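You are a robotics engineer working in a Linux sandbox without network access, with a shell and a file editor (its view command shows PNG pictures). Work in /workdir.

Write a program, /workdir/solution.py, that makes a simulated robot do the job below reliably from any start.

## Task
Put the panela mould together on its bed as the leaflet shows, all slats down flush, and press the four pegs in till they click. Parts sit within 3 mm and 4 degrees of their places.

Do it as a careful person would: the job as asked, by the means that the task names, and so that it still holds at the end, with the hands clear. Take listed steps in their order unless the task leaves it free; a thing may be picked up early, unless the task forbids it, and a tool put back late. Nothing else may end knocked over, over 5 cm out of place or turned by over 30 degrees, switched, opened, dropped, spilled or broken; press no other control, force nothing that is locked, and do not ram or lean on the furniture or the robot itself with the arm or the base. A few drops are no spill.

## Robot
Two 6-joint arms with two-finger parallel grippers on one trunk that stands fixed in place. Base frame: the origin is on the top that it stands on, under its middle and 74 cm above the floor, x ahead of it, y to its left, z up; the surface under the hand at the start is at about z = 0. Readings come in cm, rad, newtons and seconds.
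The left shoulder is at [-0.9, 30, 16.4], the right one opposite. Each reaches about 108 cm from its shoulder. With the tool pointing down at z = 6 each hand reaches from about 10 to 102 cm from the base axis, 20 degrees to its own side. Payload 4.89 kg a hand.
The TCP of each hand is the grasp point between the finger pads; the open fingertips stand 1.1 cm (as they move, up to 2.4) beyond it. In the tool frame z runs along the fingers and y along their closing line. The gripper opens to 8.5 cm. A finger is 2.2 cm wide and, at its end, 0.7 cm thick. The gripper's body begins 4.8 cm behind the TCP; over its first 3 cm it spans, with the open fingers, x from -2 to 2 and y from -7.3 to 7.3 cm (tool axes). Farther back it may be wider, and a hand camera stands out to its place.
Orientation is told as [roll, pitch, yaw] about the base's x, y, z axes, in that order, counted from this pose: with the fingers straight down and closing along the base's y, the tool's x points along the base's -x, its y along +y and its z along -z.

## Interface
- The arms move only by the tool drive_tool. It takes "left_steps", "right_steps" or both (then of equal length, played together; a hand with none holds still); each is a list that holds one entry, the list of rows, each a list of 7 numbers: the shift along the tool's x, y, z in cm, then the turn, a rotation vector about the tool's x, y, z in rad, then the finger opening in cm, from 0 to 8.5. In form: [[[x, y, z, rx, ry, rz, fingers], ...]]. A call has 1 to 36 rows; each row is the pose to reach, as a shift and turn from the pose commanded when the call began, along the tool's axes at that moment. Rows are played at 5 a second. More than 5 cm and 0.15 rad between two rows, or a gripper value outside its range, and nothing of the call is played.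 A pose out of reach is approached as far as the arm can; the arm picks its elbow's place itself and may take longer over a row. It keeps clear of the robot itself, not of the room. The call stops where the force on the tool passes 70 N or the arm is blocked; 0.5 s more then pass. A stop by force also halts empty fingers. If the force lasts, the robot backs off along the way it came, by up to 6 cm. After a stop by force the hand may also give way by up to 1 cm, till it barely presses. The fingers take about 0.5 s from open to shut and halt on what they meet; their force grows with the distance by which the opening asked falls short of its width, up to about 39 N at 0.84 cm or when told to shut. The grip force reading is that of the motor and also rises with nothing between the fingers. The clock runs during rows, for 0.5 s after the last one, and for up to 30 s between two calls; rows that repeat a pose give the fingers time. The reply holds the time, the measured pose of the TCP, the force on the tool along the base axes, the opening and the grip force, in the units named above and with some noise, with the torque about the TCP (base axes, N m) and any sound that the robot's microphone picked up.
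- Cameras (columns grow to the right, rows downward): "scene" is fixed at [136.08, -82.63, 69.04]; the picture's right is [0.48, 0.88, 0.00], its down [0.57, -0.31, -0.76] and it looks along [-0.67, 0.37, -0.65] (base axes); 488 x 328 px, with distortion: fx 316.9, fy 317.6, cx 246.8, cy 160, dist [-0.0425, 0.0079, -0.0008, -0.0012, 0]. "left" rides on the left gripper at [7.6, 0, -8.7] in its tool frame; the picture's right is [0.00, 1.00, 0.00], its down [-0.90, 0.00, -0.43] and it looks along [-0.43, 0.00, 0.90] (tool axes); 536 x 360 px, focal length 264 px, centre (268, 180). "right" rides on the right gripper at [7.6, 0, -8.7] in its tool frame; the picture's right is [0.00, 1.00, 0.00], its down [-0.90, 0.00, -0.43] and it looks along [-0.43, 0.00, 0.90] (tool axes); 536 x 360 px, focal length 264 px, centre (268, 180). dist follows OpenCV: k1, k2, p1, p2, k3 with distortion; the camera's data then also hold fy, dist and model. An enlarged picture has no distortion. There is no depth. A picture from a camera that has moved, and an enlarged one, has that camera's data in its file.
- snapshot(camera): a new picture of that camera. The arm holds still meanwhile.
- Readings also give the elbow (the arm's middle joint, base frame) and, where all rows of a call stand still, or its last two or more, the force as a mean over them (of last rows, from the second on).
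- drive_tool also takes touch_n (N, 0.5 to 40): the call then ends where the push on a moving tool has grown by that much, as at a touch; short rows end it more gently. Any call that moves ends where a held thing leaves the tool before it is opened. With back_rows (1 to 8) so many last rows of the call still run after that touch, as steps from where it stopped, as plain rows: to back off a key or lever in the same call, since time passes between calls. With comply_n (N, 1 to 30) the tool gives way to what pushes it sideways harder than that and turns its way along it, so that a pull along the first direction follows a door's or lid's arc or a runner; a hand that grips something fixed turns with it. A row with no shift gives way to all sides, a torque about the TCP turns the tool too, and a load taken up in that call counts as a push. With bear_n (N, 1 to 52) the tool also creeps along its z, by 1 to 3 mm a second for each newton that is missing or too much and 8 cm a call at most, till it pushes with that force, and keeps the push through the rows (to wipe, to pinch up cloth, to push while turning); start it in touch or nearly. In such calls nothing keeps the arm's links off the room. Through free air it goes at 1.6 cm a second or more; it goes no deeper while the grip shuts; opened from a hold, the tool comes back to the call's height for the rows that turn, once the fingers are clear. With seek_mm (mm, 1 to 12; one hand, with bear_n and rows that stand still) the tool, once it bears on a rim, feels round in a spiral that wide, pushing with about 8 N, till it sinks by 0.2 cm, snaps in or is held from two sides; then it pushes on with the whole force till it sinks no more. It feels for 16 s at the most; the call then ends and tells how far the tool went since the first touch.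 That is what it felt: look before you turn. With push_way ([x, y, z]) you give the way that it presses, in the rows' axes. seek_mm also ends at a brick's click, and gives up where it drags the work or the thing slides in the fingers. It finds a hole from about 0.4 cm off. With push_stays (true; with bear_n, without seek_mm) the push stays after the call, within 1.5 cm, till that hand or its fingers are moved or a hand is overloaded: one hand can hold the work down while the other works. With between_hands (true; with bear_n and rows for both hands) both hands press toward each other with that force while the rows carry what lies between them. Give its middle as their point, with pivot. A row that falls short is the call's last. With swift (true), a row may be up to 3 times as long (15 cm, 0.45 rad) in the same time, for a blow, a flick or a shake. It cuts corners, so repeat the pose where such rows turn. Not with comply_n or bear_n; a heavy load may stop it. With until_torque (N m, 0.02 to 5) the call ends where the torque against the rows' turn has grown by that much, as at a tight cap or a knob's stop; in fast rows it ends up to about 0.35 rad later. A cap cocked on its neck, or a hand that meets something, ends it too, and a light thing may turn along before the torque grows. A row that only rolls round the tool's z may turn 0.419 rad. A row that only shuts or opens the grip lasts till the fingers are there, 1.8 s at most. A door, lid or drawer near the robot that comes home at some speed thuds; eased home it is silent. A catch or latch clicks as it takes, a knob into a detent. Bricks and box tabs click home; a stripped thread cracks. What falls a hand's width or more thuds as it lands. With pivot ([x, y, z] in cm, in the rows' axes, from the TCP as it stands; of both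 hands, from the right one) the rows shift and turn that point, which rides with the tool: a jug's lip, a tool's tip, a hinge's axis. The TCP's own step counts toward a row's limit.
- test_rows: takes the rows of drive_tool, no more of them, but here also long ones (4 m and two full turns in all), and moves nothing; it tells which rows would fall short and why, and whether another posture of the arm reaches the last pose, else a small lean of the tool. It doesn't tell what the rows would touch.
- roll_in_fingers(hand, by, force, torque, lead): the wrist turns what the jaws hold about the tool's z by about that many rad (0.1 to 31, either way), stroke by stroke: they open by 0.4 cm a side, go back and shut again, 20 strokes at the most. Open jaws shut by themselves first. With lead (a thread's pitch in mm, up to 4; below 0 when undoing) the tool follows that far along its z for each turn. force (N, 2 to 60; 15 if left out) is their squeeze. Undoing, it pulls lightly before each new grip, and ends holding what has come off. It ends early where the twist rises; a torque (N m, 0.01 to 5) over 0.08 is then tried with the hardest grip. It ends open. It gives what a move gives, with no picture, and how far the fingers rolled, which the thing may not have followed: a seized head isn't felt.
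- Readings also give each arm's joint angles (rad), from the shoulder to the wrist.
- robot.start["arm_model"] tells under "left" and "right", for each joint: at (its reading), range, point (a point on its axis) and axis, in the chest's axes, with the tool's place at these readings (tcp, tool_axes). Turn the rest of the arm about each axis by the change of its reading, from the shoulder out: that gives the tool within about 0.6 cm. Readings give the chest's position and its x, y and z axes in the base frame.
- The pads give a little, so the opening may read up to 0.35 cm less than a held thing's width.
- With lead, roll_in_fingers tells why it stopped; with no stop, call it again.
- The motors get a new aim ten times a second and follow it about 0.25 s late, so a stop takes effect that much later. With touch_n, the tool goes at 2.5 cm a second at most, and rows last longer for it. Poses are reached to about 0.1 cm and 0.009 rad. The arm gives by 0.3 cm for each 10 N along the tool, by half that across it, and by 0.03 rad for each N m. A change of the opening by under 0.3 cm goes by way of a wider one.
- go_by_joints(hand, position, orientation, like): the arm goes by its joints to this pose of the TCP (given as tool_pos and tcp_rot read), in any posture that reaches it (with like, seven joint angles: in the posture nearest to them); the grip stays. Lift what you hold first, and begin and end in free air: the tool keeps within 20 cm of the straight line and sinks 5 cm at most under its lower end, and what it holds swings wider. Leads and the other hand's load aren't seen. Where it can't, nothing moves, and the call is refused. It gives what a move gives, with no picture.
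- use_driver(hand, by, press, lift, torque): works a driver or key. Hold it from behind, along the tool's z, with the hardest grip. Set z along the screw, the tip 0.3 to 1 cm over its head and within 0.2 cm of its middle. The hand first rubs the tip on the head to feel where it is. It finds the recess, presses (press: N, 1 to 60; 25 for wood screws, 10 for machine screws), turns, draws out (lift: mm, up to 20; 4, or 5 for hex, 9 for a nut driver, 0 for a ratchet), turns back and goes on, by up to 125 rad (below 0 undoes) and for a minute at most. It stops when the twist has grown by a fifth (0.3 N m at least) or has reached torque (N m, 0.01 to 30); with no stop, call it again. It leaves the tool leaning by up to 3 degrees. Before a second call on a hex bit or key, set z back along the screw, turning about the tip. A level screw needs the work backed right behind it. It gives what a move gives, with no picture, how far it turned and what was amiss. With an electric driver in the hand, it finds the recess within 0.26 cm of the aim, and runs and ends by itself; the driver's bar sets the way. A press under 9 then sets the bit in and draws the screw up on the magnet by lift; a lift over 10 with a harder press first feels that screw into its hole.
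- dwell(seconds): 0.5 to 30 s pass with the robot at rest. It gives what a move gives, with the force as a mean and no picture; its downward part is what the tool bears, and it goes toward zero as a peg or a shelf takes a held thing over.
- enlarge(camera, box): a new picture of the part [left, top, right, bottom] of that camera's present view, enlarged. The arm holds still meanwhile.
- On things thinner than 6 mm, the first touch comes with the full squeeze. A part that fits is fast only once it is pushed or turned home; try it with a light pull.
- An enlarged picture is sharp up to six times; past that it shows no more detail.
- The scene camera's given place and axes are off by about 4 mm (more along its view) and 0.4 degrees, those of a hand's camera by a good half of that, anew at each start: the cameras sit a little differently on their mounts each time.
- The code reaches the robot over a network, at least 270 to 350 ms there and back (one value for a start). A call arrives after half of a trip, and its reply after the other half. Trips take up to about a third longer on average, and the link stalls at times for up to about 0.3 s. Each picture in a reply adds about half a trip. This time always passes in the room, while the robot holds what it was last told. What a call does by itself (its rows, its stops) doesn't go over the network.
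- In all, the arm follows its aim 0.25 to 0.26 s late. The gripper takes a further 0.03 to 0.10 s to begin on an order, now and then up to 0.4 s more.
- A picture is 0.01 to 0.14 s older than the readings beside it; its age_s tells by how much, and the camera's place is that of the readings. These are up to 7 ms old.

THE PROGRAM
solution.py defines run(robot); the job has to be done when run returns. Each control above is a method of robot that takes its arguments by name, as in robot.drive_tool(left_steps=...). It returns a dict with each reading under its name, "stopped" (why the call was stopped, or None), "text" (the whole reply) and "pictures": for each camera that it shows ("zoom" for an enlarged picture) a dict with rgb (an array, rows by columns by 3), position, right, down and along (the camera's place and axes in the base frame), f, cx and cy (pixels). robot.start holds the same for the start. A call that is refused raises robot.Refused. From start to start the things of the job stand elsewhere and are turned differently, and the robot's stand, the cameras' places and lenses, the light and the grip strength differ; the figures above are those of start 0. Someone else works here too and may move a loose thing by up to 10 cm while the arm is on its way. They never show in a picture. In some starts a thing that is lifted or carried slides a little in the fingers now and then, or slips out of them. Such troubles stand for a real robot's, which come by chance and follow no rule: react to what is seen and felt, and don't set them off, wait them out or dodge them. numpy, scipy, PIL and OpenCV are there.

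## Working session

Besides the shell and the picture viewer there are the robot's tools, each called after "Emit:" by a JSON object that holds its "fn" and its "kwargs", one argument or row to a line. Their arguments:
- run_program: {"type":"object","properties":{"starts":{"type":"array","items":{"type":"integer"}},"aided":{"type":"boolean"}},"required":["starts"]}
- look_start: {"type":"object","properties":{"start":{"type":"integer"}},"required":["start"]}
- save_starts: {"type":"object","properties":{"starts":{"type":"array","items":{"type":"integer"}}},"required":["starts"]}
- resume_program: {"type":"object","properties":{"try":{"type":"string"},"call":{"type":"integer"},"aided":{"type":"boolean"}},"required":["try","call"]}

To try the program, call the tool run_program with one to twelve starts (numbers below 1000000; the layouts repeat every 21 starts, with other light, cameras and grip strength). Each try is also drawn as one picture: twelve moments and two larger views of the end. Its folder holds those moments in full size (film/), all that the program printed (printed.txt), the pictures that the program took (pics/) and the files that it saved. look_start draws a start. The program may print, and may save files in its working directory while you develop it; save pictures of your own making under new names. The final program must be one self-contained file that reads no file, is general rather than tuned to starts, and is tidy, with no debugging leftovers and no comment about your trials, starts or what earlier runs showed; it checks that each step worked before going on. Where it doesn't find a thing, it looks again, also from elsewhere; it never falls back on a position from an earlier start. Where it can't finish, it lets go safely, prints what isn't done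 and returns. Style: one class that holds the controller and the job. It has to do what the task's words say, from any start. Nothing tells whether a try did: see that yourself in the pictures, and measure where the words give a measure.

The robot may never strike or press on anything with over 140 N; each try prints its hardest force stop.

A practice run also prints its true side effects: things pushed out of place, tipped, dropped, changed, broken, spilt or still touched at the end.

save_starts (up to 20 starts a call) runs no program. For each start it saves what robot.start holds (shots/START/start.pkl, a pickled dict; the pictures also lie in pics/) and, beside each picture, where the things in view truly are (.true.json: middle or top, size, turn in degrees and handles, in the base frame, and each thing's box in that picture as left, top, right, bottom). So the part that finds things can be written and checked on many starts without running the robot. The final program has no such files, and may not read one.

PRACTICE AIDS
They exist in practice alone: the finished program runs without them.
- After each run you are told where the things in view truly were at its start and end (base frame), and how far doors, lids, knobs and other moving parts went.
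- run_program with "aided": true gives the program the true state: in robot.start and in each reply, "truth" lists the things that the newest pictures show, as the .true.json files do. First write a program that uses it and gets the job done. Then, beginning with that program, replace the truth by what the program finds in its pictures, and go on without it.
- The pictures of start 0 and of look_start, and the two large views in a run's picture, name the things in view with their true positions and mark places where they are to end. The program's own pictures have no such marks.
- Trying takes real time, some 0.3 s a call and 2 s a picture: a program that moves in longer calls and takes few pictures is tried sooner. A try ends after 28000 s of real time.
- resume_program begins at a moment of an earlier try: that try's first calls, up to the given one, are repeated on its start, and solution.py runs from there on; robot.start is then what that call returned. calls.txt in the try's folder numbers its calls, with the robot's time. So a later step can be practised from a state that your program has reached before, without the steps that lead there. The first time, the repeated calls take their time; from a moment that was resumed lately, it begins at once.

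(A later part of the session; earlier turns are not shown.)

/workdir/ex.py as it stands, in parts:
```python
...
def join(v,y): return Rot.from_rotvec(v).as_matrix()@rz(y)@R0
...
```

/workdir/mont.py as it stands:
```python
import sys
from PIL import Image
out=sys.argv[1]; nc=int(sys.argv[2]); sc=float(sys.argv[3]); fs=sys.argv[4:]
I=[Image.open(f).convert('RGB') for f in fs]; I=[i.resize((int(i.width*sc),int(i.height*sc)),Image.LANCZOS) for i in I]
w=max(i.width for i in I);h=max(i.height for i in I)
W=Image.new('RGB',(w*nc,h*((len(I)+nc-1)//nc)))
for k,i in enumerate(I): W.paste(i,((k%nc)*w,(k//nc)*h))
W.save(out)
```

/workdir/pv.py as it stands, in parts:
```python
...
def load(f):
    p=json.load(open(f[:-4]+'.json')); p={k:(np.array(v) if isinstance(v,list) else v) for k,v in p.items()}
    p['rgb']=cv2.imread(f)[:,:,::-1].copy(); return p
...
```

Emit:
{"fn": "run_program", "kwargs": {
  "starts": [0,1,2,3,4,5,6,7,8,9,10,11],
  "aided": true
}}

```text
start 0: the program ran to its end; ended at 41 s after 26 calls; force stops 0; side effects: none; picture: runs/008_start0/film.png
truly, at the start (base frame, cm): panela mould bed middle [66.0, -41.9, 2.2], turned 139.0 degrees; long slat middle [99.3, -64.1, 2.8], turned 53.0 degrees; long slat middle [87.8, -70.0, 2.8], turned -134.0 degrees; long slat middle [90.2, -60.8, 2.8], turned -131.0 degrees; cross slat middle [51.0, -25.2, 2.8], turned -126.0 degrees; end beam middle [43.6, -23.4, 2.8], turned -143.0 degrees; cross slat middle [44.0, -14.6, 2.8], turned -139.0 degrees; end beam middle [37.4, -1.6, 2.5], turned -51.0 degrees; locking peg middle [100.8, -55.3, 1.8], turned -29.0 degrees; locking peg middle [70.8, -65.2, 3.5], turned -129.0 degrees; locking peg middle [100.3, -69.3, 1.8], turned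 -65.0 degrees; locking peg middle [84.7, -37.9, 3.5], turned 48.0 degrees; mould leaflet middle [52.0, -70.4, 13.3], turned 126.0 degrees; cross slat board middle [45.6, -16.5, 0.5], turned 131.0 degrees
truly, at the end (base frame, cm): panela mould bed middle [66.0, -41.9, 2.2], turned 139.0 degrees; long slat middle [99.3, -64.1, 2.8], turned 53.0 degrees; long slat middle [87.8, -70.0, 2.8], turned -134.0 degrees; long slat middle [90.2, -60.8, 2.8], turned -131.0 degrees; cross slat middle [51.0, -25.2, 2.8], turned -126.0 degrees; end beam middle [43.6, -23.4, 2.8], turned -143.0 degrees; cross slat middle [44.0, -14.6, 2.8], turned -139.0 degrees; end beam middle [37.4, -1.6, 2.5], turned -51.0 degrees; locking peg middle [100.8, -55.3, 1.8], turned -29.0 degrees; locking peg middle [70.8, -65.2, 3.5], turned -129.0 degrees; locking peg middle [100.3, -69.3, 1.8], turned -65.0 degrees; locking peg middle [84.7, -37.9, 3.5], turned 48.0 degrees; mould leaflet middle [52.0, -70.4, 13.3], turned 126.0 degrees; long slat board middle [91.3, -61.8, 2.3], turned 139.0 degrees; cross slat board middle [45.6, -16.5, 0.5], turned 131.0 degrees; red t-shirt middle [22.7, 11.9, 3.5]

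start 1: the program ran to its end; ended at 43 s after 26 calls; force stops 0; side effects: none; picture: runs/008_start1/film.png
truly, at the start (base frame, cm): panela mould bed middle [62.4, -40.0, 2.2], turned -52.0 degrees; long slat middle [93.0, -69.0, 2.8], turned -139.0 degrees; long slat middle [89.4, -64.8, 2.8], turned -139.0 degrees; long slat middle [91.3, -77.3, 1.8], turned 37.0 degrees; cross slat middle [47.6, -22.2, 2.8], turned -134.0 degrees; end beam middle [43.2, -18.1, 2.8], turned -134.0 degrees; cross slat middle [38.9, -13.9, 2.8], turned -134.0 degrees; end beam middle [36.2, -5.4, 2.8], turned -132.0 degrees; locking peg middle [82.6, -63.6, 1.8], turned 171.0 degrees; locking peg middle [72.8, -24.9, 3.5], turned 171.0 degrees; locking peg middle [78.1, -28.0, 3.5], turned -137.0 degrees; locking peg middle [76.9, -69.9, 1.8], turned 2.0 degrees; mould leaflet middle [47.0, -67.3, 13.3], turned 139.0 degrees; cross slat board middle [40.7, -15.6, 0.5], turned 136.0 degrees; red t-shirt middle [19.1, 15.5, 3.5]
truly, at the end (base frame, cm): panela mould bed middle [62.4, -40.0, 2.2], turned -52.0 degrees; long slat middle [93.0, -69.0, 2.8], turned -139.0 degrees; long slat middle [89.4, -64.8, 2.8], turned -139.0 degrees; long slat middle [91.3, -77.3, 1.8], turned 37.0 degrees; cross slat middle [47.6, -22.2, 2.8], turned -134.0 degrees; end beam middle [43.2, -18.1, 2.8], turned -134.0 degrees; cross slat middle [38.9, -13.9, 2.8], turned -134.0 degrees; end beam middle [36.2, -5.4, 2.8], turned -132.0 degrees; locking peg middle [82.6, -63.6, 1.8], turned 171.0 degrees; locking peg middle [72.8, -24.9, 3.5], turned 171.0 degrees; locking peg middle [78.1, -28.0, 3.5], turned -137.0 degrees; locking peg middle [76.9, -69.9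, 1.8], turned 2.0 degrees; mould leaflet middle [47.0, -67.3, 13.3], turned 139.0 degrees; long slat board middle [86.8, -61.8, 2.3], turned 131.0 degrees; cross slat board middle [40.7, -15.6, 0.5], turned 136.0 degrees; red t-shirt middle [19.1, 15.5, 3.5]

start 2: the program ran to its end; ended at 42 s after 26 calls; force stops 0; side effects: none; picture: runs/008_start2/film.png
truly, at the start (base frame, cm): panela mould bed middle [62.8, -40.1, 2.2], turned 133.0 degrees; long slat middle [91.9, -70.3, 2.8], turned 30.0 degrees; long slat middle [89.5, -62.6, 2.8], turned -135.0 degrees; long slat middle [97.4, -46.3, 1.8], turned 137.0 degrees; cross slat middle [58.4, -17.4, 2.8], turned 48.0 degrees; end beam middle [45.2, -16.5, 2.8], turned -139.0 degrees; cross slat middle [41.1, -13.2, 2.8], turned -139.0 degrees; end beam middle [36.9, -0.1, 2.6], turned 22.0 degrees; locking peg middle [87.8, -58.0, 1.8], turned -152.0 degrees; locking peg middle [81.1, -49.0, 1.8], turned 133.0 degrees; locking peg middle [77.4, -28.5, 3.5], turned 94.0 degrees; locking peg middle [77.1, -67.0, 1.8], turned -158.0 degrees; cross slat board middle [42.9, -13.9, 0.5], turned 131.0 degrees; mould leaflet middle [35.0, -54.8, 13.3], turned 121.0 degrees; red t-shirt middle [19.1, 15.5, 3.5]
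truly, at the end (base frame, cm): panela mould bed middle [62.8, -40.1, 2.2], turned 133.0 degrees; long slat middle [91.9, -70.3, 2.8], turned 30.0 degrees; long slat middle [89.5, -62.6, 2.8], turned -135.0 degrees; long slat middle [97.4, -46.3, 1.8], turned 137.0 degrees; cross slat middle [58.4, -17.4, 2.8], turned 48.0 degrees; end beam middle [45.2, -16.5, 2.8], turned -139.0 degrees; cross slat middle [41.1, -13.2, 2.8], turned -139.0 degrees; end beam middle [36.9, -0.1, 2.6], turned 22.0 degrees; locking peg middle [87.8, -58.0, 1.8], turned -152.0 degrees; locking peg middle [81.1, -49.0, 1.8], turned 133.0 degrees; locking peg middle [77.4, -28.5, 3.5], turned 94.0 degrees; locking peg middle [77.1, -67.0, 1.8], turned -158.0 degrees; long slat board middle [86.6, -59.7, 2.3], turned 135.0 degrees; mould leaflet middle [35.0, -54.8, 13.3], turned 121.0 degrees; cross slat board middle [42.9, -13.9, 0.5], turned 131.0 degrees; red t-shirt middle [19.1, 15.5, 3.5]

start 3: the program ran to its end; ended at 42 s after 26 calls; force stops 0; side effects: none; picture: runs/008_start3/film.png
truly, at the start (base frame, cm): panela mould bed middle [62.9, -39.8, 2.2], turned -132.0 degrees; long slat middle [95.2, -70.2, 2.8], turned 54.0 degrees; long slat middle [89.7, -64.0, 2.8], turned -140.0 degrees; long slat middle [86.1, -59.9, 2.8], turned -140.0 degrees; cross slat middle [49.9, -28.1, 1.1], turned 28.0 degrees; end beam middle [41.0, -22.4, 2.8], turned 44.0 degrees; cross slat middle [38.9, -12.2, 2.8], turned -137.0 degrees; end beam middle [27.8, -2.3, 2.5], turned 173.0 degrees; locking peg middle [85.2, -34.4, 3.5], turned -165.0 degrees; locking peg middle [75.5, -49.3, 0.8], turned -179.0 degrees; locking peg middle [87.4, -53.8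, 1.8], turned -51.0 degrees; locking peg middle [93.8, -44.7, 3.5], turned 42.0 degrees; mould leaflet middle [43.4, -62.8, 13.3], turned 143.0 degrees; cross slat board middle [40.6, -14.0, 0.5], turned 133.0 degrees; red t-shirt middle [19.1, 15.5, 3.5]
truly, at the end (base frame, cm): panela mould bed middle [62.9, -39.8, 2.2], turned -132.0 degrees; long slat middle [95.2, -70.2, 2.8], turned 54.0 degrees; long slat middle [89.7, -64.0, 2.8], turned -140.0 degrees; long slat middle [86.1, -59.9, 2.8], turned -140.0 degrees; cross slat middle [49.9, -28.1, 1.1], turned 28.0 degrees; end beam middle [41.0, -22.4, 2.8], turned 44.0 degrees; cross slat middle [38.9, -12.2, 2.8], turned -137.0 degrees; end beam middle [27.8, -2.3, 2.5], turned 173.0 degrees; locking peg middle [85.2, -34.4, 3.5], turned -165.0 degrees; locking peg middle [75.5, -49.3, 0.8], turned -179.0 degrees; locking peg middle [87.4, -53.8, 1.8], turned -51.0 degrees; locking peg middle [93.8, -44.7, 3.5], turned 42.0 degrees; mould leaflet middle [43.4, -62.8, 13.3], turned 143.0 degrees; long slat board middle [87.1, -61.0, 2.3], turned 130.0 degrees; cross slat board middle [40.6, -14.0, 0.5], turned 133.0 degrees; red t-shirt middle [19.1, 15.5, 3.5]

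start 4: the program ran to its end; ended at 41 s after 26 calls; force stops 0; side effects: none; picture: runs/008_start4/film.png
truly, at the start (base frame, cm): panela mould bed middle [60.7, -39.5, 2.2], turned 136.0 degrees; long slat middle [75.6, -72.3, 1.8], turned 134.0 degrees; long slat middle [93.5, -64.6, 2.8], turned -130.0 degrees; long slat middle [84.9, -56.9, 2.8], turned -136.0 degrees; cross slat middle [28.5, -5.5, 0.6], turned 46.0 degrees; end beam middle [42.9, -20.4, 2.8], turned 49.0 degrees; cross slat middle [43.8, -12.1, 2.8], turned 36.0 degrees; end beam middle [33.2, -10.9, 2.8], turned -133.0 degrees; locking peg middle [65.8, -19.4, 3.5], turned -64.0 degrees; locking peg middle [93.2, -73.8, 3.5], turned 128.0 degrees; locking peg middle [89.0, -59.4, 1.8], turned 106.0 degrees; locking peg middle [69.7, -58.1, 1.8], turned 125.0 degrees; mould leaflet middle [49.3, -65.8, 13.3], turned 138.0 degrees; cross slat board middle [39.4, -16.8, 0.5], turned 137.0 degrees; red t-shirt middle [19.1, 15.5, 3.5]
truly, at the end (base frame, cm): panela mould bed middle [60.7, -39.5, 2.2], turned 136.0 degrees; long slat middle [75.6, -72.3, 1.8], turned 134.0 degrees; long slat middle [93.5, -64.6, 2.8], turned -130.0 degrees; long slat middle [84.9, -56.9, 2.8], turned -136.0 degrees; cross slat middle [28.5, -5.5, 0.6], turned 46.0 degrees; end beam middle [42.9, -20.4, 2.8], turned 49.0 degrees; cross slat middle [43.8, -12.1, 2.8], turned 36.0 degrees; end beam middle [33.2, -10.9, 2.8], turned -133.0 degrees; locking peg middle [65.8, -19.4, 3.5], turned -64.0 degrees; locking peg middle [93.2, -73.8, 3.5], turned 128.0 degrees; locking peg middle [89.0, -59.4, 1.8], turned 106.0 degrees; locking peg middle [69.7, -58.1, 1.8], turned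 125.0 degrees; mould leaflet middle [49.3, -65.8, 13.3], turned 138.0 degrees; long slat board middle [85.9, -58.0, 2.3], turned 134.0 degrees; cross slat board middle [39.4, -16.8, 0.5], turned 137.0 degrees; red t-shirt middle [19.1, 15.5, 3.5]

start 5: the program ran to its end; ended at 42 s after 26 calls; force stops 0; side effects: none; picture: runs/008_start5/film.png
truly, at the start (base frame, cm): panela mould bed middle [62.2, -39.6, 2.2], turned 136.0 degrees; long slat middle [93.4, -66.4, 2.8], turned -135.0 degrees; long slat middle [82.7, -73.2, 2.8], turned 45.0 degrees; long slat middle [76.7, -68.4, 2.8], turned -137.0 degrees; cross slat middle [55.8, -15.4, 2.8], turned 43.0 degrees; end beam middle [28.0, -7.1, 1.8], turned 59.0 degrees; cross slat middle [44.4, -20.0, 2.8], turned 46.0 degrees; end beam middle [41.0, -17.2, 2.8], turned -134.0 degrees; locking peg middle [70.3, -65.6, 3.5], turned -90.0 degrees; locking peg middle [87.0, -39.7, 3.5], turned -175.0 degrees; locking peg middle [76.2, -52.2, 1.8], turned -31.0 degrees; locking peg middle [73.6, -27.6, 3.5], turned 129.0 degrees; mould leaflet middle [37.7, -55.7, 13.3], turned 147.0 degrees; cross slat board middle [42.2, -16.3, 0.5], turned 137.0 degrees; red t-shirt middle [19.1, 15.5, 3.5]
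truly, at the end (base frame, cm): panela mould bed middle [62.2, -39.6, 2.2], turned 136.0 degrees; long slat middle [93.4, -66.4, 2.8], turned -135.0 degrees; long slat middle [82.7, -73.2, 2.8], turned 45.0 degrees; long slat middle [76.7, -68.4, 2.8], turned -137.0 degrees; cross slat middle [55.8, -15.4, 2.8], turned 43.0 degrees; end beam middle [28.0, -7.1, 1.8], turned 59.0 degrees; cross slat middle [44.4, -20.0, 2.8], turned 46.0 degrees; end beam middle [41.0, -17.2, 2.8], turned -134.0 degrees; locking peg middle [70.3, -65.6, 3.5], turned -90.0 degrees; locking peg middle [87.0, -39.7, 3.5], turned -175.0 degrees; locking peg middle [76.2, -52.2, 1.8], turned -31.0 degrees; locking peg middle [73.6, -27.6, 3.5], turned 129.0 degrees; mould leaflet middle [37.7, -55.7, 13.3], turned 147.0 degrees; long slat board middle [86.6, -59.7, 2.3], turned 135.0 degrees; cross slat board middle [42.2, -16.3, 0.5], turned 137.0 degrees; red t-shirt middle [19.1, 15.5, 3.5]

start 6: the program ran to its end; ended at 40 s after 26 calls; force stops 0; side effects: none; picture: runs/008_start6/film.png
truly, at the start (base frame, cm): panela mould bed middle [60.0, -41.5, 2.2], turned 138.0 degrees; long slat middle [93.0, -66.5, 2.8], turned -132.0 degrees; long slat middle [86.4, -66.2, 2.8], turned 53.0 degrees; long slat middle [84.8, -59.1, 2.8], turned -132.0 degrees; cross slat middle [43.0, -27.4, 2.8], turned -132.0 degrees; end beam middle [44.5, -16.7, 2.8], turned 41.0 degrees; cross slat middle [40.3, -13.2, 2.8], turned -137.0 degrees; end beam middle [37.1, -1.1, 2.7], turned -96.0 degrees; locking peg middle [66.5, -20.8, 3.5], turned 112.0 degrees; locking peg middle [92.6, -42.5, 3.5], turned -42.0 degrees; locking peg middle [82.0, -35.3, 3.5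], turned -127.0 degrees; locking peg middle [73.1, -66.9, 1.7], turned 131.0 degrees; mould leaflet middle [44.0, -60.0, 13.3], turned 134.0 degrees; cross slat board middle [42.0, -15.0, 0.5], turned 133.0 degrees; red t-shirt middle [19.1, 15.5, 3.5]
truly, at the end (base frame, cm): panela mould bed middle [60.0, -41.5, 2.2], turned 138.0 degrees; long slat middle [93.0, -66.5, 2.8], turned -132.0 degrees; long slat middle [86.4, -66.2, 2.8], turned 53.0 degrees; long slat middle [84.8, -59.1, 2.8], turned -132.0 degrees; cross slat middle [43.0, -27.4, 2.8], turned -132.0 degrees; end beam middle [44.5, -16.7, 2.8], turned 41.0 degrees; cross slat middle [40.3, -13.2, 2.8], turned -137.0 degrees; end beam middle [37.1, -1.1, 2.7], turned -96.0 degrees; locking peg middle [66.5, -20.8, 3.5], turned 112.0 degrees; locking peg middle [92.6, -42.5, 3.5], turned -42.0 degrees; locking peg middle [82.0, -35.3, 3.5], turned -127.0 degrees; locking peg middle [73.1, -66.9, 1.7], turned 131.0 degrees; mould leaflet middle [44.0, -60.0, 13.3], turned 134.0 degrees; long slat board middle [85.9, -60.1, 2.3], turned 138.0 degrees; cross slat board middle [42.0, -15.0, 0.5], turned 133.0 degrees; red t-shirt middle [19.1, 15.5, 3.5]

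start 7: the program ran to its end; ended at 40 s after 26 calls; force stops 0; side effects: none; picture: runs/008_start7/film.png
truly, at the start (base frame, cm): panela mould bed middle [62.1, -41.5, 2.2], turned -45.0 degrees; long slat middle [97.8, -62.7, 2.8], turned -144.0 degrees; long slat middle [79.3, -71.8, 2.8], turned 40.0 degrees; long slat middle [85.6, -58.7, 2.8], turned -135.0 degrees; cross slat middle [53.6, -17.9, 2.8], turned -119.0 degrees; end beam middle [42.8, -16.8, 2.8], turned -132.0 degrees; cross slat middle [28.7, -1.0, 0.6], turned -146.0 degrees; end beam middle [30.9, -19.7, 2.8], turned 56.0 degrees; locking peg middle [84.2, -35.7, 3.5], turned 108.0 degrees; locking peg middle [72.2, -24.5, 3.5], turned -152.0 degrees; locking peg middle [88.8, -37.5, 3.5], turned -49.0 degrees; locking peg middle [71.3, -64.6, 1.8], turned 38.0 degrees; mould leaflet middle [49.7, -64.8, 13.3], turned 133.0 degrees; cross slat board middle [40.2, -14.5, 0.5], turned 138.0 degrees
truly, at the end (base frame, cm): panela mould bed middle [62.1, -41.5, 2.2], turned -45.0 degrees; long slat middle [97.8, -62.7, 2.8], turned -144.0 degrees; long slat middle [79.3, -71.8, 2.8], turned 40.0 degrees; long slat middle [85.6, -58.7, 2.8], turned -135.0 degrees; cross slat middle [53.6, -17.9, 2.8], turned -119.0 degrees; end beam middle [42.8, -16.8, 2.8], turned -132.0 degrees; cross slat middle [28.7, -1.0, 0.6], turned -146.0 degrees; end beam middle [30.9, -19.7, 2.8], turned 56.0 degrees; locking peg middle [84.2, -35.7, 3.5], turned 108.0 degrees; locking peg middle [72.2, -24.5, 3.5], turned -152.0 degrees; locking peg middle [88.8, -37.5, 3.5], turned -49.0 degrees; locking peg middle [71.3, -64.6, 1.8], turned 38.0 degrees; mould leaflet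 middle [49.7, -64.8, 13.3], turned 133.0 degrees; long slat board middle [86.6, -59.7, 2.3], turned 135.0 degrees; cross slat board middle [40.2, -14.5, 0.5], turned 138.0 degrees; red t-shirt middle [19.1, 15.5, 3.5]

start 8: the program ran to its end; ended at 42 s after 26 calls; force stops 0; side effects: none; picture: runs/008_start8/film.png
truly, at the start (base frame, cm): panela mould bed middle [64.3, -43.4, 2.2], turned 137.0 degrees; long slat middle [84.7, -73.0, 2.8], turned -136.0 degrees; long slat middle [103.5, -72.0, 1.8], turned 47.0 degrees; long slat middle [89.1, -60.2, 2.8], turned 44.0 degrees; cross slat middle [36.0, -4.7, 1.8], turned -137.0 degrees; end beam middle [57.1, -20.5, 2.8], turned 39.0 degrees; cross slat middle [43.8, -17.0, 2.8], turned -135.0 degrees; end beam middle [39.6, -12.7, 2.8], turned -135.0 degrees; locking peg middle [92.9, -41.6, 3.5], turned -108.0 degrees; locking peg middle [87.0, -47.4, 1.4], turned 110.0 degrees; locking peg middle [78.8, -68.2, 4.0], turned 47.0 degrees; locking peg middle [85.6, -39.9, 3.5], turned 113.0 degrees; mould leaflet middle [42.0, -62.4, 13.3], turned 135.0 degrees; cross slat board middle [45.6, -18.7, 0.5], turned 135.0 degrees; red t-shirt middle [22.7, 11.9, 3.5]
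truly, at the end (base frame, cm): panela mould bed middle [64.3, -43.4, 2.2], turned 137.0 degrees; long slat middle [84.7, -73.0, 2.8], turned -136.0 degrees; long slat middle [103.5, -72.0, 1.8], turned 47.0 degrees; long slat middle [89.1, -60.2, 2.8], turned 44.0 degrees; cross slat middle [36.0, -4.7, 1.8], turned -137.0 degrees; end beam middle [57.1, -20.5, 2.8], turned 39.0 degrees; cross slat middle [43.8, -17.0, 2.8], turned -135.0 degrees; end beam middle [39.6, -12.7, 2.8], turned -135.0 degrees; locking peg middle [92.9, -41.6, 3.5], turned -108.0 degrees; locking peg middle [87.0, -47.4, 1.4], turned 110.0 degrees; locking peg middle [78.8, -68.2, 4.0], turned 47.0 degrees; locking peg middle [85.6, -39.9, 3.5], turned 113.0 degrees; mould leaflet middle [42.0, -62.4, 13.3], turned 135.0 degrees; long slat board middle [90.2, -63.3, 2.3], turned 135.0 degrees; cross slat board middle [45.6, -18.7, 0.5], turned 135.0 degrees; red t-shirt middle [22.7, 11.9, 3.5]

start 9: the program ran to its end; ended at 42 s after 26 calls; force stops 0; side effects: none; picture: runs/008_start9/film.png
truly, at the start (base frame, cm): panela mould bed middle [62.9, -38.9, 2.2], turned 135.0 degrees; long slat middle [87.8, -70.0, 2.8], turned -135.0 degrees; long slat middle [99.3, -70.1, 0.9], turned 55.0 degrees; long slat middle [85.6, -58.7, 2.8], turned -135.0 degrees; cross slat middle [63.3, -16.8, 2.5], turned 117.0 degrees; end beam middle [44.6, -17.7, 2.8], turned -135.0 degrees; cross slat middle [44.3, -9.1, 2.8], turned 64.0 degrees; end beam middle [27.3, -10.0, 2.6], turned -158.0 degrees; locking peg middle [85.2, -32.7, 3.5], turned 20.0 degrees; locking peg middle [71.8, -24.3, 3.5], turned 101.0 degrees; locking peg middle [61.7, -58.7,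 3.5], turned -130.0 degrees; locking peg middle [74.3, -51.1, 0.8], turned 116.0 degrees; mould leaflet middle [43.2, -58.7, 13.3], turned 135.0 degrees; cross slat board middle [42.1, -15.2, 0.5], turned 135.0 degrees; red t-shirt middle [19.1, 15.5, 3.5]
truly, at the end (base frame, cm): panela mould bed middle [62.9, -38.9, 2.2], turned 135.0 degrees; long slat middle [87.8, -70.0, 2.8], turned -135.0 degrees; long slat middle [99.3, -70.1, 0.9], turned 55.0 degrees; long slat middle [85.6, -58.7, 2.8], turned -135.0 degrees; cross slat middle [63.3, -16.8, 2.5], turned 117.0 degrees; end beam middle [44.6, -17.7, 2.8], turned -135.0 degrees; cross slat middle [44.3, -9.1, 2.8], turned 64.0 degrees; end beam middle [27.3, -10.0, 2.6], turned -158.0 degrees; locking peg middle [85.2, -32.7, 3.5], turned 20.0 degrees; locking peg middle [71.8, -24.3, 3.5], turned 101.0 degrees; locking peg middle [61.7, -58.7, 3.5], turned -130.0 degrees; locking peg middle [74.3, -51.1, 0.8], turned 116.0 degrees; mould leaflet middle [43.2, -58.7, 13.3], turned 135.0 degrees; long slat board middle [86.6, -59.7, 2.3], turned 135.0 degrees; cross slat board middle [42.1, -15.2, 0.5], turned 135.0 degrees; red t-shirt middle [19.1, 15.5, 3.5]

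start 10: the program ran to its end; ended at 42 s after 26 calls; force stops 0; side effects: none; picture: runs/008_start10/film.png
truly, at the start (base frame, cm): panela mould bed middle [61.3, -42.0, 2.2], turned 134.0 degrees; long slat middle [89.6, -74.2, 2.8], turned 63.0 degrees; long slat middle [89.4, -64.0, 2.8], turned -134.0 degrees; long slat middle [85.4, -60.2, 2.8], turned -134.0 degrees; cross slat middle [39.3, -22.1, 2.8], turned 42.0 degrees; end beam middle [27.5, -7.5, 1.1], turned 49.0 degrees; cross slat middle [42.5, -28.2, 2.8], turned -116.0 degrees; end beam middle [37.7, -8.2, 2.8], turned -136.0 degrees; locking peg middle [101.4, -61.6, 1.8], turned -61.0 degrees; locking peg middle [94.1, -43.1, 3.5], turned -33.0 degrees; locking peg middle [81.8, -35.5, 3.5], turned -109.0 degrees; locking peg middle [85.5, -54.6, 1.8], turned -23.0 degrees; mould leaflet middle [48.3, -66.2, 13.3], turned 145.0 degrees; cross slat board middle [43.6, -14.3, 0.5], turned 134.0 degrees
truly, at the end (base frame, cm): panela mould bed middle [61.3, -42.0, 2.2], turned 134.0 degrees; long slat middle [89.6, -74.2, 2.8], turned 63.0 degrees; long slat middle [89.4, -64.0, 2.8], turned -134.0 degrees; long slat middle [85.4, -60.2, 2.8], turned -134.0 degrees; cross slat middle [39.3, -22.1, 2.8], turned 42.0 degrees; end beam middle [27.5, -7.5, 1.1], turned 49.0 degrees; cross slat middle [42.5, -28.2, 2.8], turned -116.0 degrees; end beam middle [37.7, -8.2, 2.8], turned -136.0 degrees; locking peg middle [101.4, -61.6, 1.8], turned -61.0 degrees; locking peg middle [94.1, -43.1, 3.5], turned -33.0 degrees; locking peg middle [81.8, -35.5, 3.5], turned -109.0 degrees; locking peg middle [85.5, -54.6, 1.8], turned -23.0 degrees; mould leaflet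 middle [48.3, -66.2, 13.3], turned 145.0 degrees; long slat board middle [86.5, -61.2, 2.3], turned 136.0 degrees; cross slat board middle [43.6, -14.3, 0.5], turned 134.0 degrees; red t-shirt middle [19.1, 15.5, 3.5]

start 11: the program ran to its end; ended at 44 s after 26 calls; force stops 0; side effects: none; picture: runs/008_start11/film.png
truly, at the start (base frame, cm): panela mould bed middle [62.3, -39.7, 2.2], turned -42.0 degrees; long slat middle [95.6, -66.5, 2.8], turned -134.0 degrees; long slat middle [91.7, -62.7, 2.8], turned -134.0 degrees; long slat middle [85.2, -61.0, 2.8], turned -137.0 degrees; cross slat middle [53.8, -12.4, 2.8], turned 54.0 degrees; end beam middle [32.4, 2.6, 1.1], turned 45.0 degrees; cross slat middle [35.0, -11.1, 2.8], turned -127.0 degrees; end beam middle [40.5, -21.7, 2.8], turned 53.0 degrees; locking peg middle [66.3, -63.1, 3.5], turned 52.0 degrees; locking peg middle [78.6, -51.6, 1.4], turned -79.0 degrees; locking peg middle [76.0, -55.5, 1.8], turned -41.0 degrees; locking peg middle [83.0, -32.7, 3.5], turned -129.0 degrees; mould leaflet middle [47.1, -66.3, 13.3], turned 127.0 degrees; cross slat board middle [40.1, -13.3, 0.5], turned 142.0 degrees
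truly, at the end (base frame, cm): panela mould bed middle [62.3, -39.7, 2.2], turned -42.0 degrees; long slat middle [95.6, -66.5, 2.8], turned -134.0 degrees; long slat middle [91.7, -62.7, 2.8], turned -134.0 degrees; long slat middle [85.2, -61.0, 2.8], turned -137.0 degrees; cross slat middle [53.8, -12.4, 2.8], turned 54.0 degrees; end beam middle [32.4, 2.6, 1.1], turned 45.0 degrees; cross slat middle [35.0, -11.1, 2.8], turned -127.0 degrees; end beam middle [40.5, -21.7, 2.8], turned 53.0 degrees; locking peg middle [66.3, -63.1, 3.5], turned 52.0 degrees; locking peg middle [78.6, -51.6, 1.4], turned -79.0 degrees; locking peg middle [76.0, -55.5, 1.8], turned -41.0 degrees; locking peg middle [83.0, -32.7, 3.5], turned -129.0 degrees; mould leaflet middle [47.1, -66.3, 13.3], turned 127.0 degrees; long slat board middle [88.8, -59.9, 2.3], turned 136.0 degrees; cross slat board middle [40.1, -13.3, 0.5], turned 142.0 degrees; red t-shirt middle [19.1, 15.5, 3.5]
```

Emit:
{"fn": "run_program", "kwargs": {
  "starts": [12,13,14,15,16,17,18,19,20],
  "aided": true
}}

```text
start 12: the program ran to its end; ended at 42 s after 26 calls; force stops 0; side effects: none; picture: runs/009_start12/film.png
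truly, at the start (base frame, cm): panela mould bed middle [62.9, -38.9, 2.2], turned 135.0 degrees; long slat middle [95.7, -66.7, 2.8], turned -136.0 degrees; long slat middle [92.6, -65.0, 2.8], turned 41.0 degrees; long slat middle [88.1, -58.8, 2.8], turned -136.0 degrees; cross slat middle [34.4, -0.4, 1.8], turned -132.0 degrees; end beam middle [38.5, -24.0, 2.8], turned 63.0 degrees; cross slat middle [40.3, -13.4, 2.8], turned -135.0 degrees; end beam middle [36.1, -9.2, 2.8], turned -135.0 degrees; locking peg middle [75.6, -66.4, 1.6], turned -48.0 degrees; locking peg middle [75.7, -31.4, 3.5], turned 72.0 degrees; locking peg middle [99.3, -52.1, 1.8], turned -40.0 degrees; locking peg middle [81.3, -46.4, 0.8], turned 111.0 degrees; mould leaflet middle [50.9, -68.3, 13.3], turned 139.0 degrees; cross slat board middle [42.1, -15.2, 0.5], turned 135.0 degrees; red t-shirt middle [19.1, 15.5, 3.5]
truly, at the end (base frame, cm): panela mould bed middle [62.9, -38.9, 2.2], turned 135.0 degrees; long slat middle [95.7, -66.7, 2.8], turned -136.0 degrees; long slat middle [92.6, -65.0, 2.8], turned 41.0 degrees; long slat middle [88.1, -58.8, 2.8], turned -136.0 degrees; cross slat middle [34.4, -0.4, 1.8], turned -132.0 degrees; end beam middle [38.5, -24.0, 2.8], turned 63.0 degrees; cross slat middle [40.3, -13.4, 2.8], turned -135.0 degrees; end beam middle [36.1, -9.2, 2.8], turned -135.0 degrees; locking peg middle [75.6, -66.4, 1.6], turned -48.0 degrees; locking peg middle [75.7, -31.4, 3.5], turned 72.0 degrees; locking peg middle [99.3, -52.1, 1.8], turned -40.0 degrees; locking peg middle [81.3, -46.4, 0.8], turned 111.0 degrees; mould leaflet middle [50.9, -68.3, 13.3], turned 139.0 degrees; long slat board middle [89.1, -59.9, 2.3], turned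 134.0 degrees; cross slat board middle [42.1, -15.2, 0.5], turned 135.0 degrees; red t-shirt middle [19.1, 15.5, 3.5]

start 13: the program ran to its end; ended at 41 s after 26 calls; force stops 0; side effects: none; picture: runs/009_start13/film.png
truly, at the start (base frame, cm): panela mould bed middle [62.9, -38.9, 2.2], turned 135.0 degrees; long slat middle [89.2, -69.6, 2.8], turned 34.0 degrees; long slat middle [91.8, -55.5, 2.8], turned 44.0 degrees; long slat middle [84.9, -56.6, 2.8], turned 45.0 degrees; cross slat middle [48.3, -21.3, 2.8], turned -122.0 degrees; end beam middle [44.4, -11.1, 2.8], turned -107.0 degrees; cross slat middle [37.8, -12.3, 2.8], turned -119.0 degrees; end beam middle [27.9, -4.9, 2.6], turned 23.0 degrees; locking peg middle [77.2, -49.8, 3.5], turned 157.0 degrees; locking peg middle [77.7, -69.0, 3.5], turned 98.0 degrees; locking peg middle [59.0, -56.3, 3.5], turned 128.0 degrees; locking peg middle [80.6, -36.5, 3.5], turned -88.0 degrees; mould leaflet middle [37.3, -59.2, 13.3], turned 141.0 degrees; cross slat board middle [40.0, -13.5, 0.5], turned 151.0 degrees; red t-shirt middle [19.1, 15.5, 3.5]
truly, at the end (base frame, cm): panela mould bed middle [62.9, -38.9, 2.2], turned 135.0 degrees; long slat middle [89.2, -69.6, 2.8], turned 34.0 degrees; long slat middle [91.8, -55.5, 2.8], turned 44.0 degrees; long slat middle [84.9, -56.6, 2.8], turned 45.0 degrees; cross slat middle [48.3, -21.3, 2.8], turned -122.0 degrees; end beam middle [44.4, -11.1, 2.8], turned -107.0 degrees; cross slat middle [37.8, -12.3, 2.8], turned -119.0 degrees; end beam middle [27.9, -4.9, 2.6], turned 23.0 degrees; locking peg middle [77.2, -49.8, 3.5], turned 157.0 degrees; locking peg middle [77.7, -69.0, 3.5], turned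 98.0 degrees; locking peg middle [59.0, -56.3, 3.5], turned 128.0 degrees; locking peg middle [80.6, -36.5, 3.5], turned -88.0 degrees; long slat board middle [88.2, -57.3, 2.3], turned 134.0 degrees; mould leaflet middle [37.3, -59.2, 13.3], turned 141.0 degrees; cross slat board middle [40.0, -13.5, 0.5], turned 151.0 degrees; red t-shirt middle [19.1, 15.5, 3.5]

start 14: the program ran to its end; ended at 43 s after 26 calls; force stops 0; side effects: none; picture: runs/009_start14/film.png
truly, at the start (base frame, cm): panela mould bed middle [66.5, -42.4, 2.2], turned 135.0 degrees; long slat middle [94.3, -77.1, 2.8], turned 46.0 degrees; long slat middle [92.7, -66.5, 2.8], turned -136.0 degrees; long slat middle [88.9, -62.5, 2.8], turned -136.0 degrees; cross slat middle [45.8, -28.7, 2.8], turned 38.0 degrees; end beam middle [44.9, -17.6, 2.8], turned -139.0 degrees; cross slat middle [37.9, 1.3, 2.6], turned -42.0 degrees; end beam middle [27.2, -8.2, 2.4], turned 28.0 degrees; locking peg middle [71.4, -71.5, 3.5], turned 147.0 degrees; locking peg middle [82.9, -33.7, 3.5], turned 66.0 degrees; locking peg middle [87.3, -42.8, 3.5], turned 4.0 degrees; locking peg middle [66.5, -62.9, 3.5], turned -113.0 degrees; mould leaflet middle [49.1, -69.8, 13.3], turned 137.0 degrees; cross slat board middle [42.6, -15.0, 0.5], turned 131.0 degrees; red t-shirt middle [22.7, 11.9, 3.5]
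truly, at the end (base frame, cm): panela mould bed middle [66.5, -42.4, 2.2], turned 135.0 degrees; long slat middle [94.3, -77.1, 2.8], turned 46.0 degrees; long slat middle [92.7, -66.5, 2.8], turned -136.0 degrees; long slat middle [88.9, -62.5, 2.8], turned -136.0 degrees; cross slat middle [45.8, -28.7, 2.8], turned 38.0 degrees; end beam middle [44.9, -17.6, 2.8], turned -139.0 degrees; cross slat middle [37.9, 1.3, 2.6], turned -42.0 degrees; end beam middle [27.2, -8.2, 2.4], turned 28.0 degrees; locking peg middle [71.4, -71.5, 3.5], turned 147.0 degrees; locking peg middle [82.9, -33.7, 3.5], turned 66.0 degrees; locking peg middle [87.3, -42.8, 3.5], turned 4.0 degrees; locking peg middle [66.5, -62.9, 3.5], turned -113.0 degrees; long slat board middle [90.0, -63.6, 2.3], turned 134.0 degrees; mould leaflet middle [49.1, -69.8, 13.3], turned 137.0 degrees; cross slat board middle [42.6, -15.0, 0.5], turned 131.0 degrees; red t-shirt middle [22.7, 11.9, 3.5]

start 15: the program ran to its end; ended at 41 s after 26 calls; force stops 0; side effects: none; picture: runs/009_start15/film.png
truly, at the start (base frame, cm): panela mould bed middle [61.8, -38.8, 2.2], turned 138.0 degrees; long slat middle [93.4, -66.4, 2.8], turned -135.0 degrees; long slat middle [89.5, -62.6, 2.8], turned -135.0 degrees; long slat middle [70.1, -69.6, 2.6], turned 41.0 degrees; cross slat middle [29.3, -22.7, 2.8], turned 52.0 degrees; end beam middle [46.2, -15.3, 2.8], turned 37.0 degrees; cross slat middle [28.4, -17.1, 2.8], turned -134.0 degrees; end beam middle [30.6, -2.3, 2.5], turned -51.0 degrees; locking peg middle [84.6, -39.2, 3.5], turned 119.0 degrees; locking peg middle [68.2, -65.3, 3.5], turned -77.0 degrees; locking peg middle [74.3, -71.5, 3.5],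 turned -139.0 degrees; locking peg middle [91.7, -38.3, 3.5], turned -97.0 degrees; mould leaflet middle [35.2, -55.3, 13.3], turned 140.0 degrees; cross slat board middle [39.4, -17.7, 0.5], turned 135.0 degrees; long slat board middle [86.6, -59.7, 2.3], turned 135.0 degrees; red t-shirt middle [19.1, 15.5, 3.5]
truly, at the end (base frame, cm): panela mould bed middle [61.8, -38.8, 2.2], turned 138.0 degrees; long slat middle [93.4, -66.4, 2.8], turned -135.0 degrees; long slat middle [89.5, -62.6, 2.8], turned -135.0 degrees; long slat middle [70.1, -69.6, 2.6], turned 41.0 degrees; cross slat middle [29.3, -22.7, 2.8], turned 52.0 degrees; end beam middle [46.2, -15.3, 2.8], turned 37.0 degrees; cross slat middle [28.4, -17.1, 2.8], turned -134.0 degrees; end beam middle [30.6, -2.3, 2.5], turned -51.0 degrees; locking peg middle [84.6, -39.2, 3.5], turned 119.0 degrees; locking peg middle [68.2, -65.3, 3.5], turned -77.0 degrees; locking peg middle [74.3, -71.5, 3.5], turned -139.0 degrees; locking peg middle [91.7, -38.3, 3.5], turned -97.0 degrees; mould leaflet middle [35.2, -55.3, 13.3], turned 140.0 degrees; long slat board middle [86.6, -59.7, 2.3], turned 135.0 degrees; cross slat board middle [39.4, -17.7, 0.5], turned 135.0 degrees; red t-shirt middle [19.1, 15.5, 3.5]

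start 16: the program ran to its end; ended at 43 s after 26 calls; force stops 0; side effects: none; picture: runs/009_start16/film.png
truly, at the start (base frame, cm): panela mould bed middle [62.9, -38.9, 2.2], turned 135.0 degrees; long slat middle [87.0, -70.8, 2.8], turned 47.0 degrees; long slat middle [89.5, -62.6, 2.8], turned -135.0 degrees; long slat middle [85.6, -58.7, 2.8], turned -135.0 degrees; cross slat middle [44.6, -28.3, 2.8], turned 27.0 degrees; end beam middle [44.6, -17.7, 2.8], turned -135.0 degrees; cross slat middle [32.7, -2.3, 1.8], turned 54.0 degrees; end beam middle [37.8, -17.0, 2.8], turned -134.0 degrees; locking peg middle [97.9, -70.7, 3.5], turned 146.0 degrees; locking peg middle [68.1, -63.3, 3.5], turned -180.0 degrees; locking peg middle [77.9, -26.4, 3.5], turned 29.0 degrees; locking peg middle [78.0, -49.3, 1.4], turned -138.0 degrees; mould leaflet middle [36.8, -56.3, 13.3], turned 120.0 degrees; cross slat board middle [42.1, -15.2, 0.5], turned 135.0 degrees; red t-shirt middle [19.1, 15.5, 3.5]
truly, at the end (base frame, cm): panela mould bed middle [62.9, -38.9, 2.2], turned 135.0 degrees; long slat middle [87.0, -70.8, 2.8], turned 47.0 degrees; long slat middle [89.5, -62.6, 2.8], turned -135.0 degrees; long slat middle [85.6, -58.7, 2.8], turned -135.0 degrees; cross slat middle [44.6, -28.3, 2.8], turned 27.0 degrees; end beam middle [44.6, -17.7, 2.8], turned -135.0 degrees; cross slat middle [32.7, -2.3, 1.8], turned 54.0 degrees; end beam middle [37.8, -17.0, 2.8], turned -134.0 degrees; locking peg middle [97.9, -70.7, 3.5], turned 146.0 degrees; locking peg middle [68.1, -63.3, 3.5], turned -180.0 degrees; locking peg middle [77.9, -26.4, 3.5], turned 29.0 degrees; locking peg middle [78.0, -49.3, 1.4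], turned -138.0 degrees; mould leaflet middle [36.8, -56.3, 13.3], turned 120.0 degrees; long slat board middle [86.6, -59.7, 2.3], turned 135.0 degrees; cross slat board middle [42.1, -15.2, 0.5], turned 135.0 degrees; red t-shirt middle [19.1, 15.5, 3.5]

start 17: the program ran to its end; ended at 40 s after 26 calls; force stops 0; side effects: none; picture: runs/009_start17/film.png
truly, at the start (base frame, cm): panela mould bed middle [60.7, -42.3, 2.2], turned 136.0 degrees; long slat middle [89.5, -70.4, 2.8], turned -131.0 degrees; long slat middle [91.8, -61.7, 2.8], turned -138.0 degrees; long slat middle [90.2, -54.2, 2.8], turned -128.0 degrees; cross slat middle [48.9, -21.8, 2.8], turned -141.0 degrees; end beam middle [45.1, -17.2, 2.8], turned -141.0 degrees; cross slat middle [41.3, -12.5, 2.8], turned -141.0 degrees; end beam middle [35.9, -2.4, 2.7], turned -105.0 degrees; locking peg middle [80.8, -32.7, 3.5], turned -33.0 degrees; locking peg middle [72.7, -22.5, 3.5], turned -11.0 degrees; locking peg middle [68.7, -69.0, 3.5], turned -140.0 degrees; locking peg middle [70.1, -60.1, 1.4], turned 178.0 degrees; mould leaflet middle [37.0, -54.7, 13.3], turned 131.0 degrees; cross slat board middle [42.9, -14.5, 0.5], turned 129.0 degrees; red t-shirt middle [19.1, 15.5, 3.5]
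truly, at the end (base frame, cm): panela mould bed middle [60.7, -42.3, 2.2], turned 136.0 degrees; long slat middle [89.5, -70.4, 2.8], turned -131.0 degrees; long slat middle [91.8, -61.7, 2.8], turned -138.0 degrees; long slat middle [90.2, -54.2, 2.8], turned -128.0 degrees; cross slat middle [48.9, -21.8, 2.8], turned -141.0 degrees; end beam middle [45.1, -17.2, 2.8], turned -141.0 degrees; cross slat middle [41.3, -12.5, 2.8], turned -141.0 degrees; end beam middle [35.9, -2.4, 2.7], turned -105.0 degrees; locking peg middle [80.8, -32.7, 3.5], turned -33.0 degrees; locking peg middle [72.7, -22.5, 3.5], turned -11.0 degrees; locking peg middle [68.7, -69.0, 3.5], turned -140.0 degrees; locking peg middle [70.1, -60.1, 1.4], turned 178.0 degrees; mould leaflet middle [37.0, -54.7, 13.3], turned 131.0 degrees; long slat board middle [89.1, -58.7, 2.3], turned 132.0 degrees; cross slat board middle [42.9, -14.5, 0.5], turned 129.0 degrees; red t-shirt middle [19.1, 15.5, 3.5]

start 18: the program ran to its end; ended at 42 s after 26 calls; force stops 0; side effects: none; picture: runs/009_start18/film.png
truly, at the start (base frame, cm): panela mould bed middle [62.9, -38.9, 2.2], turned 135.0 degrees; long slat middle [93.4, -66.4, 2.8], turned -135.0 degrees; long slat middle [89.5, -62.6, 2.8], turned -135.0 degrees; long slat middle [87.3, -33.9, 1.8], turned 133.0 degrees; cross slat middle [48.3, -13.3, 2.8], turned 33.0 degrees; end beam middle [31.6, -25.8, 2.8], turned -139.0 degrees; cross slat middle [35.9, -13.9, 2.8], turned -136.0 degrees; end beam middle [27.7, -4.1, 2.6], turned -94.0 degrees; locking peg middle [76.3, -51.3, 2.6], turned 12.0 degrees; locking peg middle [72.9, -71.0, 3.5], turned 46.0 degrees; locking peg middle [64.5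, -61.7, 3.5], turned -143.0 degrees; locking peg middle [99.2, -69.2, 3.5], turned 106.0 degrees; mould leaflet middle [48.7, -65.4, 13.3], turned 134.0 degrees; cross slat board middle [37.6, -15.7, 0.5], turned 134.0 degrees; red t-shirt middle [19.1, 15.5, 3.5]; long slat board middle [86.6, -59.7, 2.3], turned 135.0 degrees
truly, at the end (base frame, cm): panela mould bed middle [62.9, -38.9, 2.2], turned 135.0 degrees; long slat middle [93.4, -66.4, 2.8], turned -135.0 degrees; long slat middle [89.5, -62.6, 2.8], turned -135.0 degrees; long slat middle [87.3, -33.9, 1.8], turned 133.0 degrees; cross slat middle [48.3, -13.3, 2.8], turned 33.0 degrees; end beam middle [31.6, -25.8, 2.8], turned -139.0 degrees; cross slat middle [35.9, -13.9, 2.8], turned -136.0 degrees; end beam middle [27.7, -4.1, 2.6], turned -94.0 degrees; locking peg middle [76.3, -51.3, 2.6], turned 12.0 degrees; locking peg middle [72.9, -71.0, 3.5], turned 46.0 degrees; locking peg middle [64.5, -61.7, 3.5], turned -143.0 degrees; locking peg middle [99.2, -69.2, 3.5], turned 106.0 degrees; mould leaflet middle [48.7, -65.4, 13.3], turned 134.0 degrees; long slat board middle [86.6, -59.7, 2.3], turned 135.0 degrees; cross slat board middle [37.6, -15.7, 0.5], turned 134.0 degrees; red t-shirt middle [19.1, 15.5, 3.5]

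start 19: the program ran to its end; ended at 41 s after 26 calls; force stops 0; side effects: none; picture: runs/009_start19/film.png
truly, at the start (base frame, cm): panela mould bed middle [59.9, -40.2, 2.2], turned 135.0 degrees; long slat middle [93.3, -66.1, 2.8], turned -136.0 degrees; long slat middle [84.3, -68.2, 2.8], turned -128.0 degrees; long slat middle [85.6, -58.2, 2.8], turned -136.0 degrees; cross slat middle [42.7, -25.3, 2.8], turned 43.0 degrees; end beam middle [67.4, -17.9, 2.4], turned -26.0 degrees; cross slat middle [35.0, -19.8, 2.8], turned -169.0 degrees; end beam middle [34.1, -7.0, 2.8], turned 38.0 degrees; locking peg middle [94.7, -43.7, 0.8], turned -115.0 degrees; locking peg middle [67.3, -68.4, 3.5], turned 161.0 degrees; locking peg middle [95.0, -72.2, 3.5], turned 52.0 degrees; locking peg middle [77.1, -60.3, 4.0], turned 170.0 degrees; mould leaflet middle [40.1, -57.5, 13.3], turned 125.0 degrees; cross slat board middle [42.5, -14.7, 0.5], turned 135.0 degrees; red t-shirt middle [19.1, 15.5, 3.5]
truly, at the end (base frame, cm): panela mould bed middle [59.9, -40.2, 2.2], turned 135.0 degrees; long slat middle [93.3, -66.1, 2.8], turned -136.0 degrees; long slat middle [84.3, -68.2, 2.8], turned -128.0 degrees; long slat middle [85.6, -58.2, 2.8], turned -136.0 degrees; cross slat middle [42.7, -25.3, 2.8], turned 43.0 degrees; end beam middle [67.4, -17.9, 2.4], turned -26.0 degrees; cross slat middle [35.0, -19.8, 2.8], turned -169.0 degrees; end beam middle [34.1, -7.0, 2.8], turned 38.0 degrees; locking peg middle [94.7, -43.7, 0.8], turned -115.0 degrees; locking peg middle [67.3, -68.4, 3.5], turned 161.0 degrees; locking peg middle [95.0, -72.2, 3.5], turned 52.0 degrees; locking peg middle [77.1, -60.3, 4.0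], turned 170.0 degrees; mould leaflet middle [40.1, -57.5, 13.3], turned 125.0 degrees; long slat board middle [86.7, -59.3, 2.3], turned 134.0 degrees; cross slat board middle [42.5, -14.7, 0.5], turned 135.0 degrees; red t-shirt middle [19.1, 15.5, 3.5]

start 20: the program ran to its end; ended at 42 s after 26 calls; force stops 0; side effects: none; picture: runs/009_start20/film.png
truly, at the start (base frame, cm): panela mould bed middle [65.5, -36.7, 2.2], turned 133.0 degrees; long slat middle [93.4, -66.4, 2.8], turned -135.0 degrees; long slat middle [89.5, -62.6, 2.8], turned -135.0 degrees; long slat middle [85.6, -58.7, 2.8], turned -135.0 degrees; cross slat middle [51.0, -20.7, 2.8], turned -130.0 degrees; end beam middle [40.0, -6.4, 2.8], turned -52.0 degrees; cross slat middle [32.3, -22.2, 2.8], turned 49.0 degrees; end beam middle [26.7, -14.9, 2.8], turned -105.0 degrees; locking peg middle [79.8, -27.1, 3.5], turned 25.0 degrees; locking peg middle [74.2, -64.5, 1.8], turned 123.0 degrees; locking peg middle [97.5, -68.9, 3.5], turned -128.0 degrees; locking peg middle [90.7, -74.8, 1.3], turned 95.0 degrees; mould leaflet middle [41.4, -61.9, 13.3], turned 131.0 degrees; cross slat board middle [40.6, -16.4, 0.5], turned 138.0 degrees; red t-shirt middle [19.1, 15.5, 3.5]
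truly, at the end (base frame, cm): panela mould bed middle [65.5, -36.7, 2.2], turned 133.0 degrees; long slat middle [93.4, -66.4, 2.8], turned -135.0 degrees; long slat middle [89.5, -62.6, 2.8], turned -135.0 degrees; long slat middle [85.6, -58.7, 2.8], turned -135.0 degrees; cross slat middle [51.0, -20.7, 2.8], turned -130.0 degrees; end beam middle [40.0, -6.4, 2.8], turned -52.0 degrees; cross slat middle [32.3, -22.2, 2.8], turned 49.0 degrees; end beam middle [26.7, -14.9, 2.8], turned -105.0 degrees; locking peg middle [79.8, -27.1, 3.5], turned 25.0 degrees; locking peg middle [74.2, -64.5, 1.8], turned 123.0 degrees; locking peg middle [97.5, -68.9, 3.5], turned -128.0 degrees; locking peg middle [90.7, -74.8, 1.3], turned 95.0 degrees; long slat board middle [86.6, -59.7, 2.3], turned 135.0 degrees; mould leaflet middle [41.4, -61.9, 13.3], turned 131.0 degrees; cross slat board middle [40.6, -16.4, 0.5], turned 138.0 degrees; red t-shirt middle [19.1, 15.5, 3.5]
```

```bash
cd /workdir; mkdir -p data; for s in $(seq 0 20); do ln -sfn $(ls -d $PWD/runs/00[89]_start$s) data/$s; done; python3 - <<'E'
from pv import *
O=[]
for s in (2,9,13,15,18,19):
    f=sorted(glob.glob(f'data/{s}/pics/*right.png'))[7]; O.append(f)
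import os; os.system('python3 mont.py v/a.png 3 1 '+' '.join(O))
# chroma view
R=[]
for f in O:
    I=cv2.GaussianBlur(load(f)['rgb'].astype(np.float32),(0,0),1.0)+4
    L=np.log(I); a=L[...,0]-L[...,1]; b=L[...,1]-L[...,2]
    R.append(np.clip(128+(b-1.5*a)*700,0,255).astype(np.uint8))
W=np.vstack([np.hstack(R[:3]),np.hstack(R[3:])])
A=cv2.imread('v/a.png'); cv2.imwrite('v/a.png',np.vstack([A,cv2.cvtColor(W,8)]))
E
```

```text
(no output)
```

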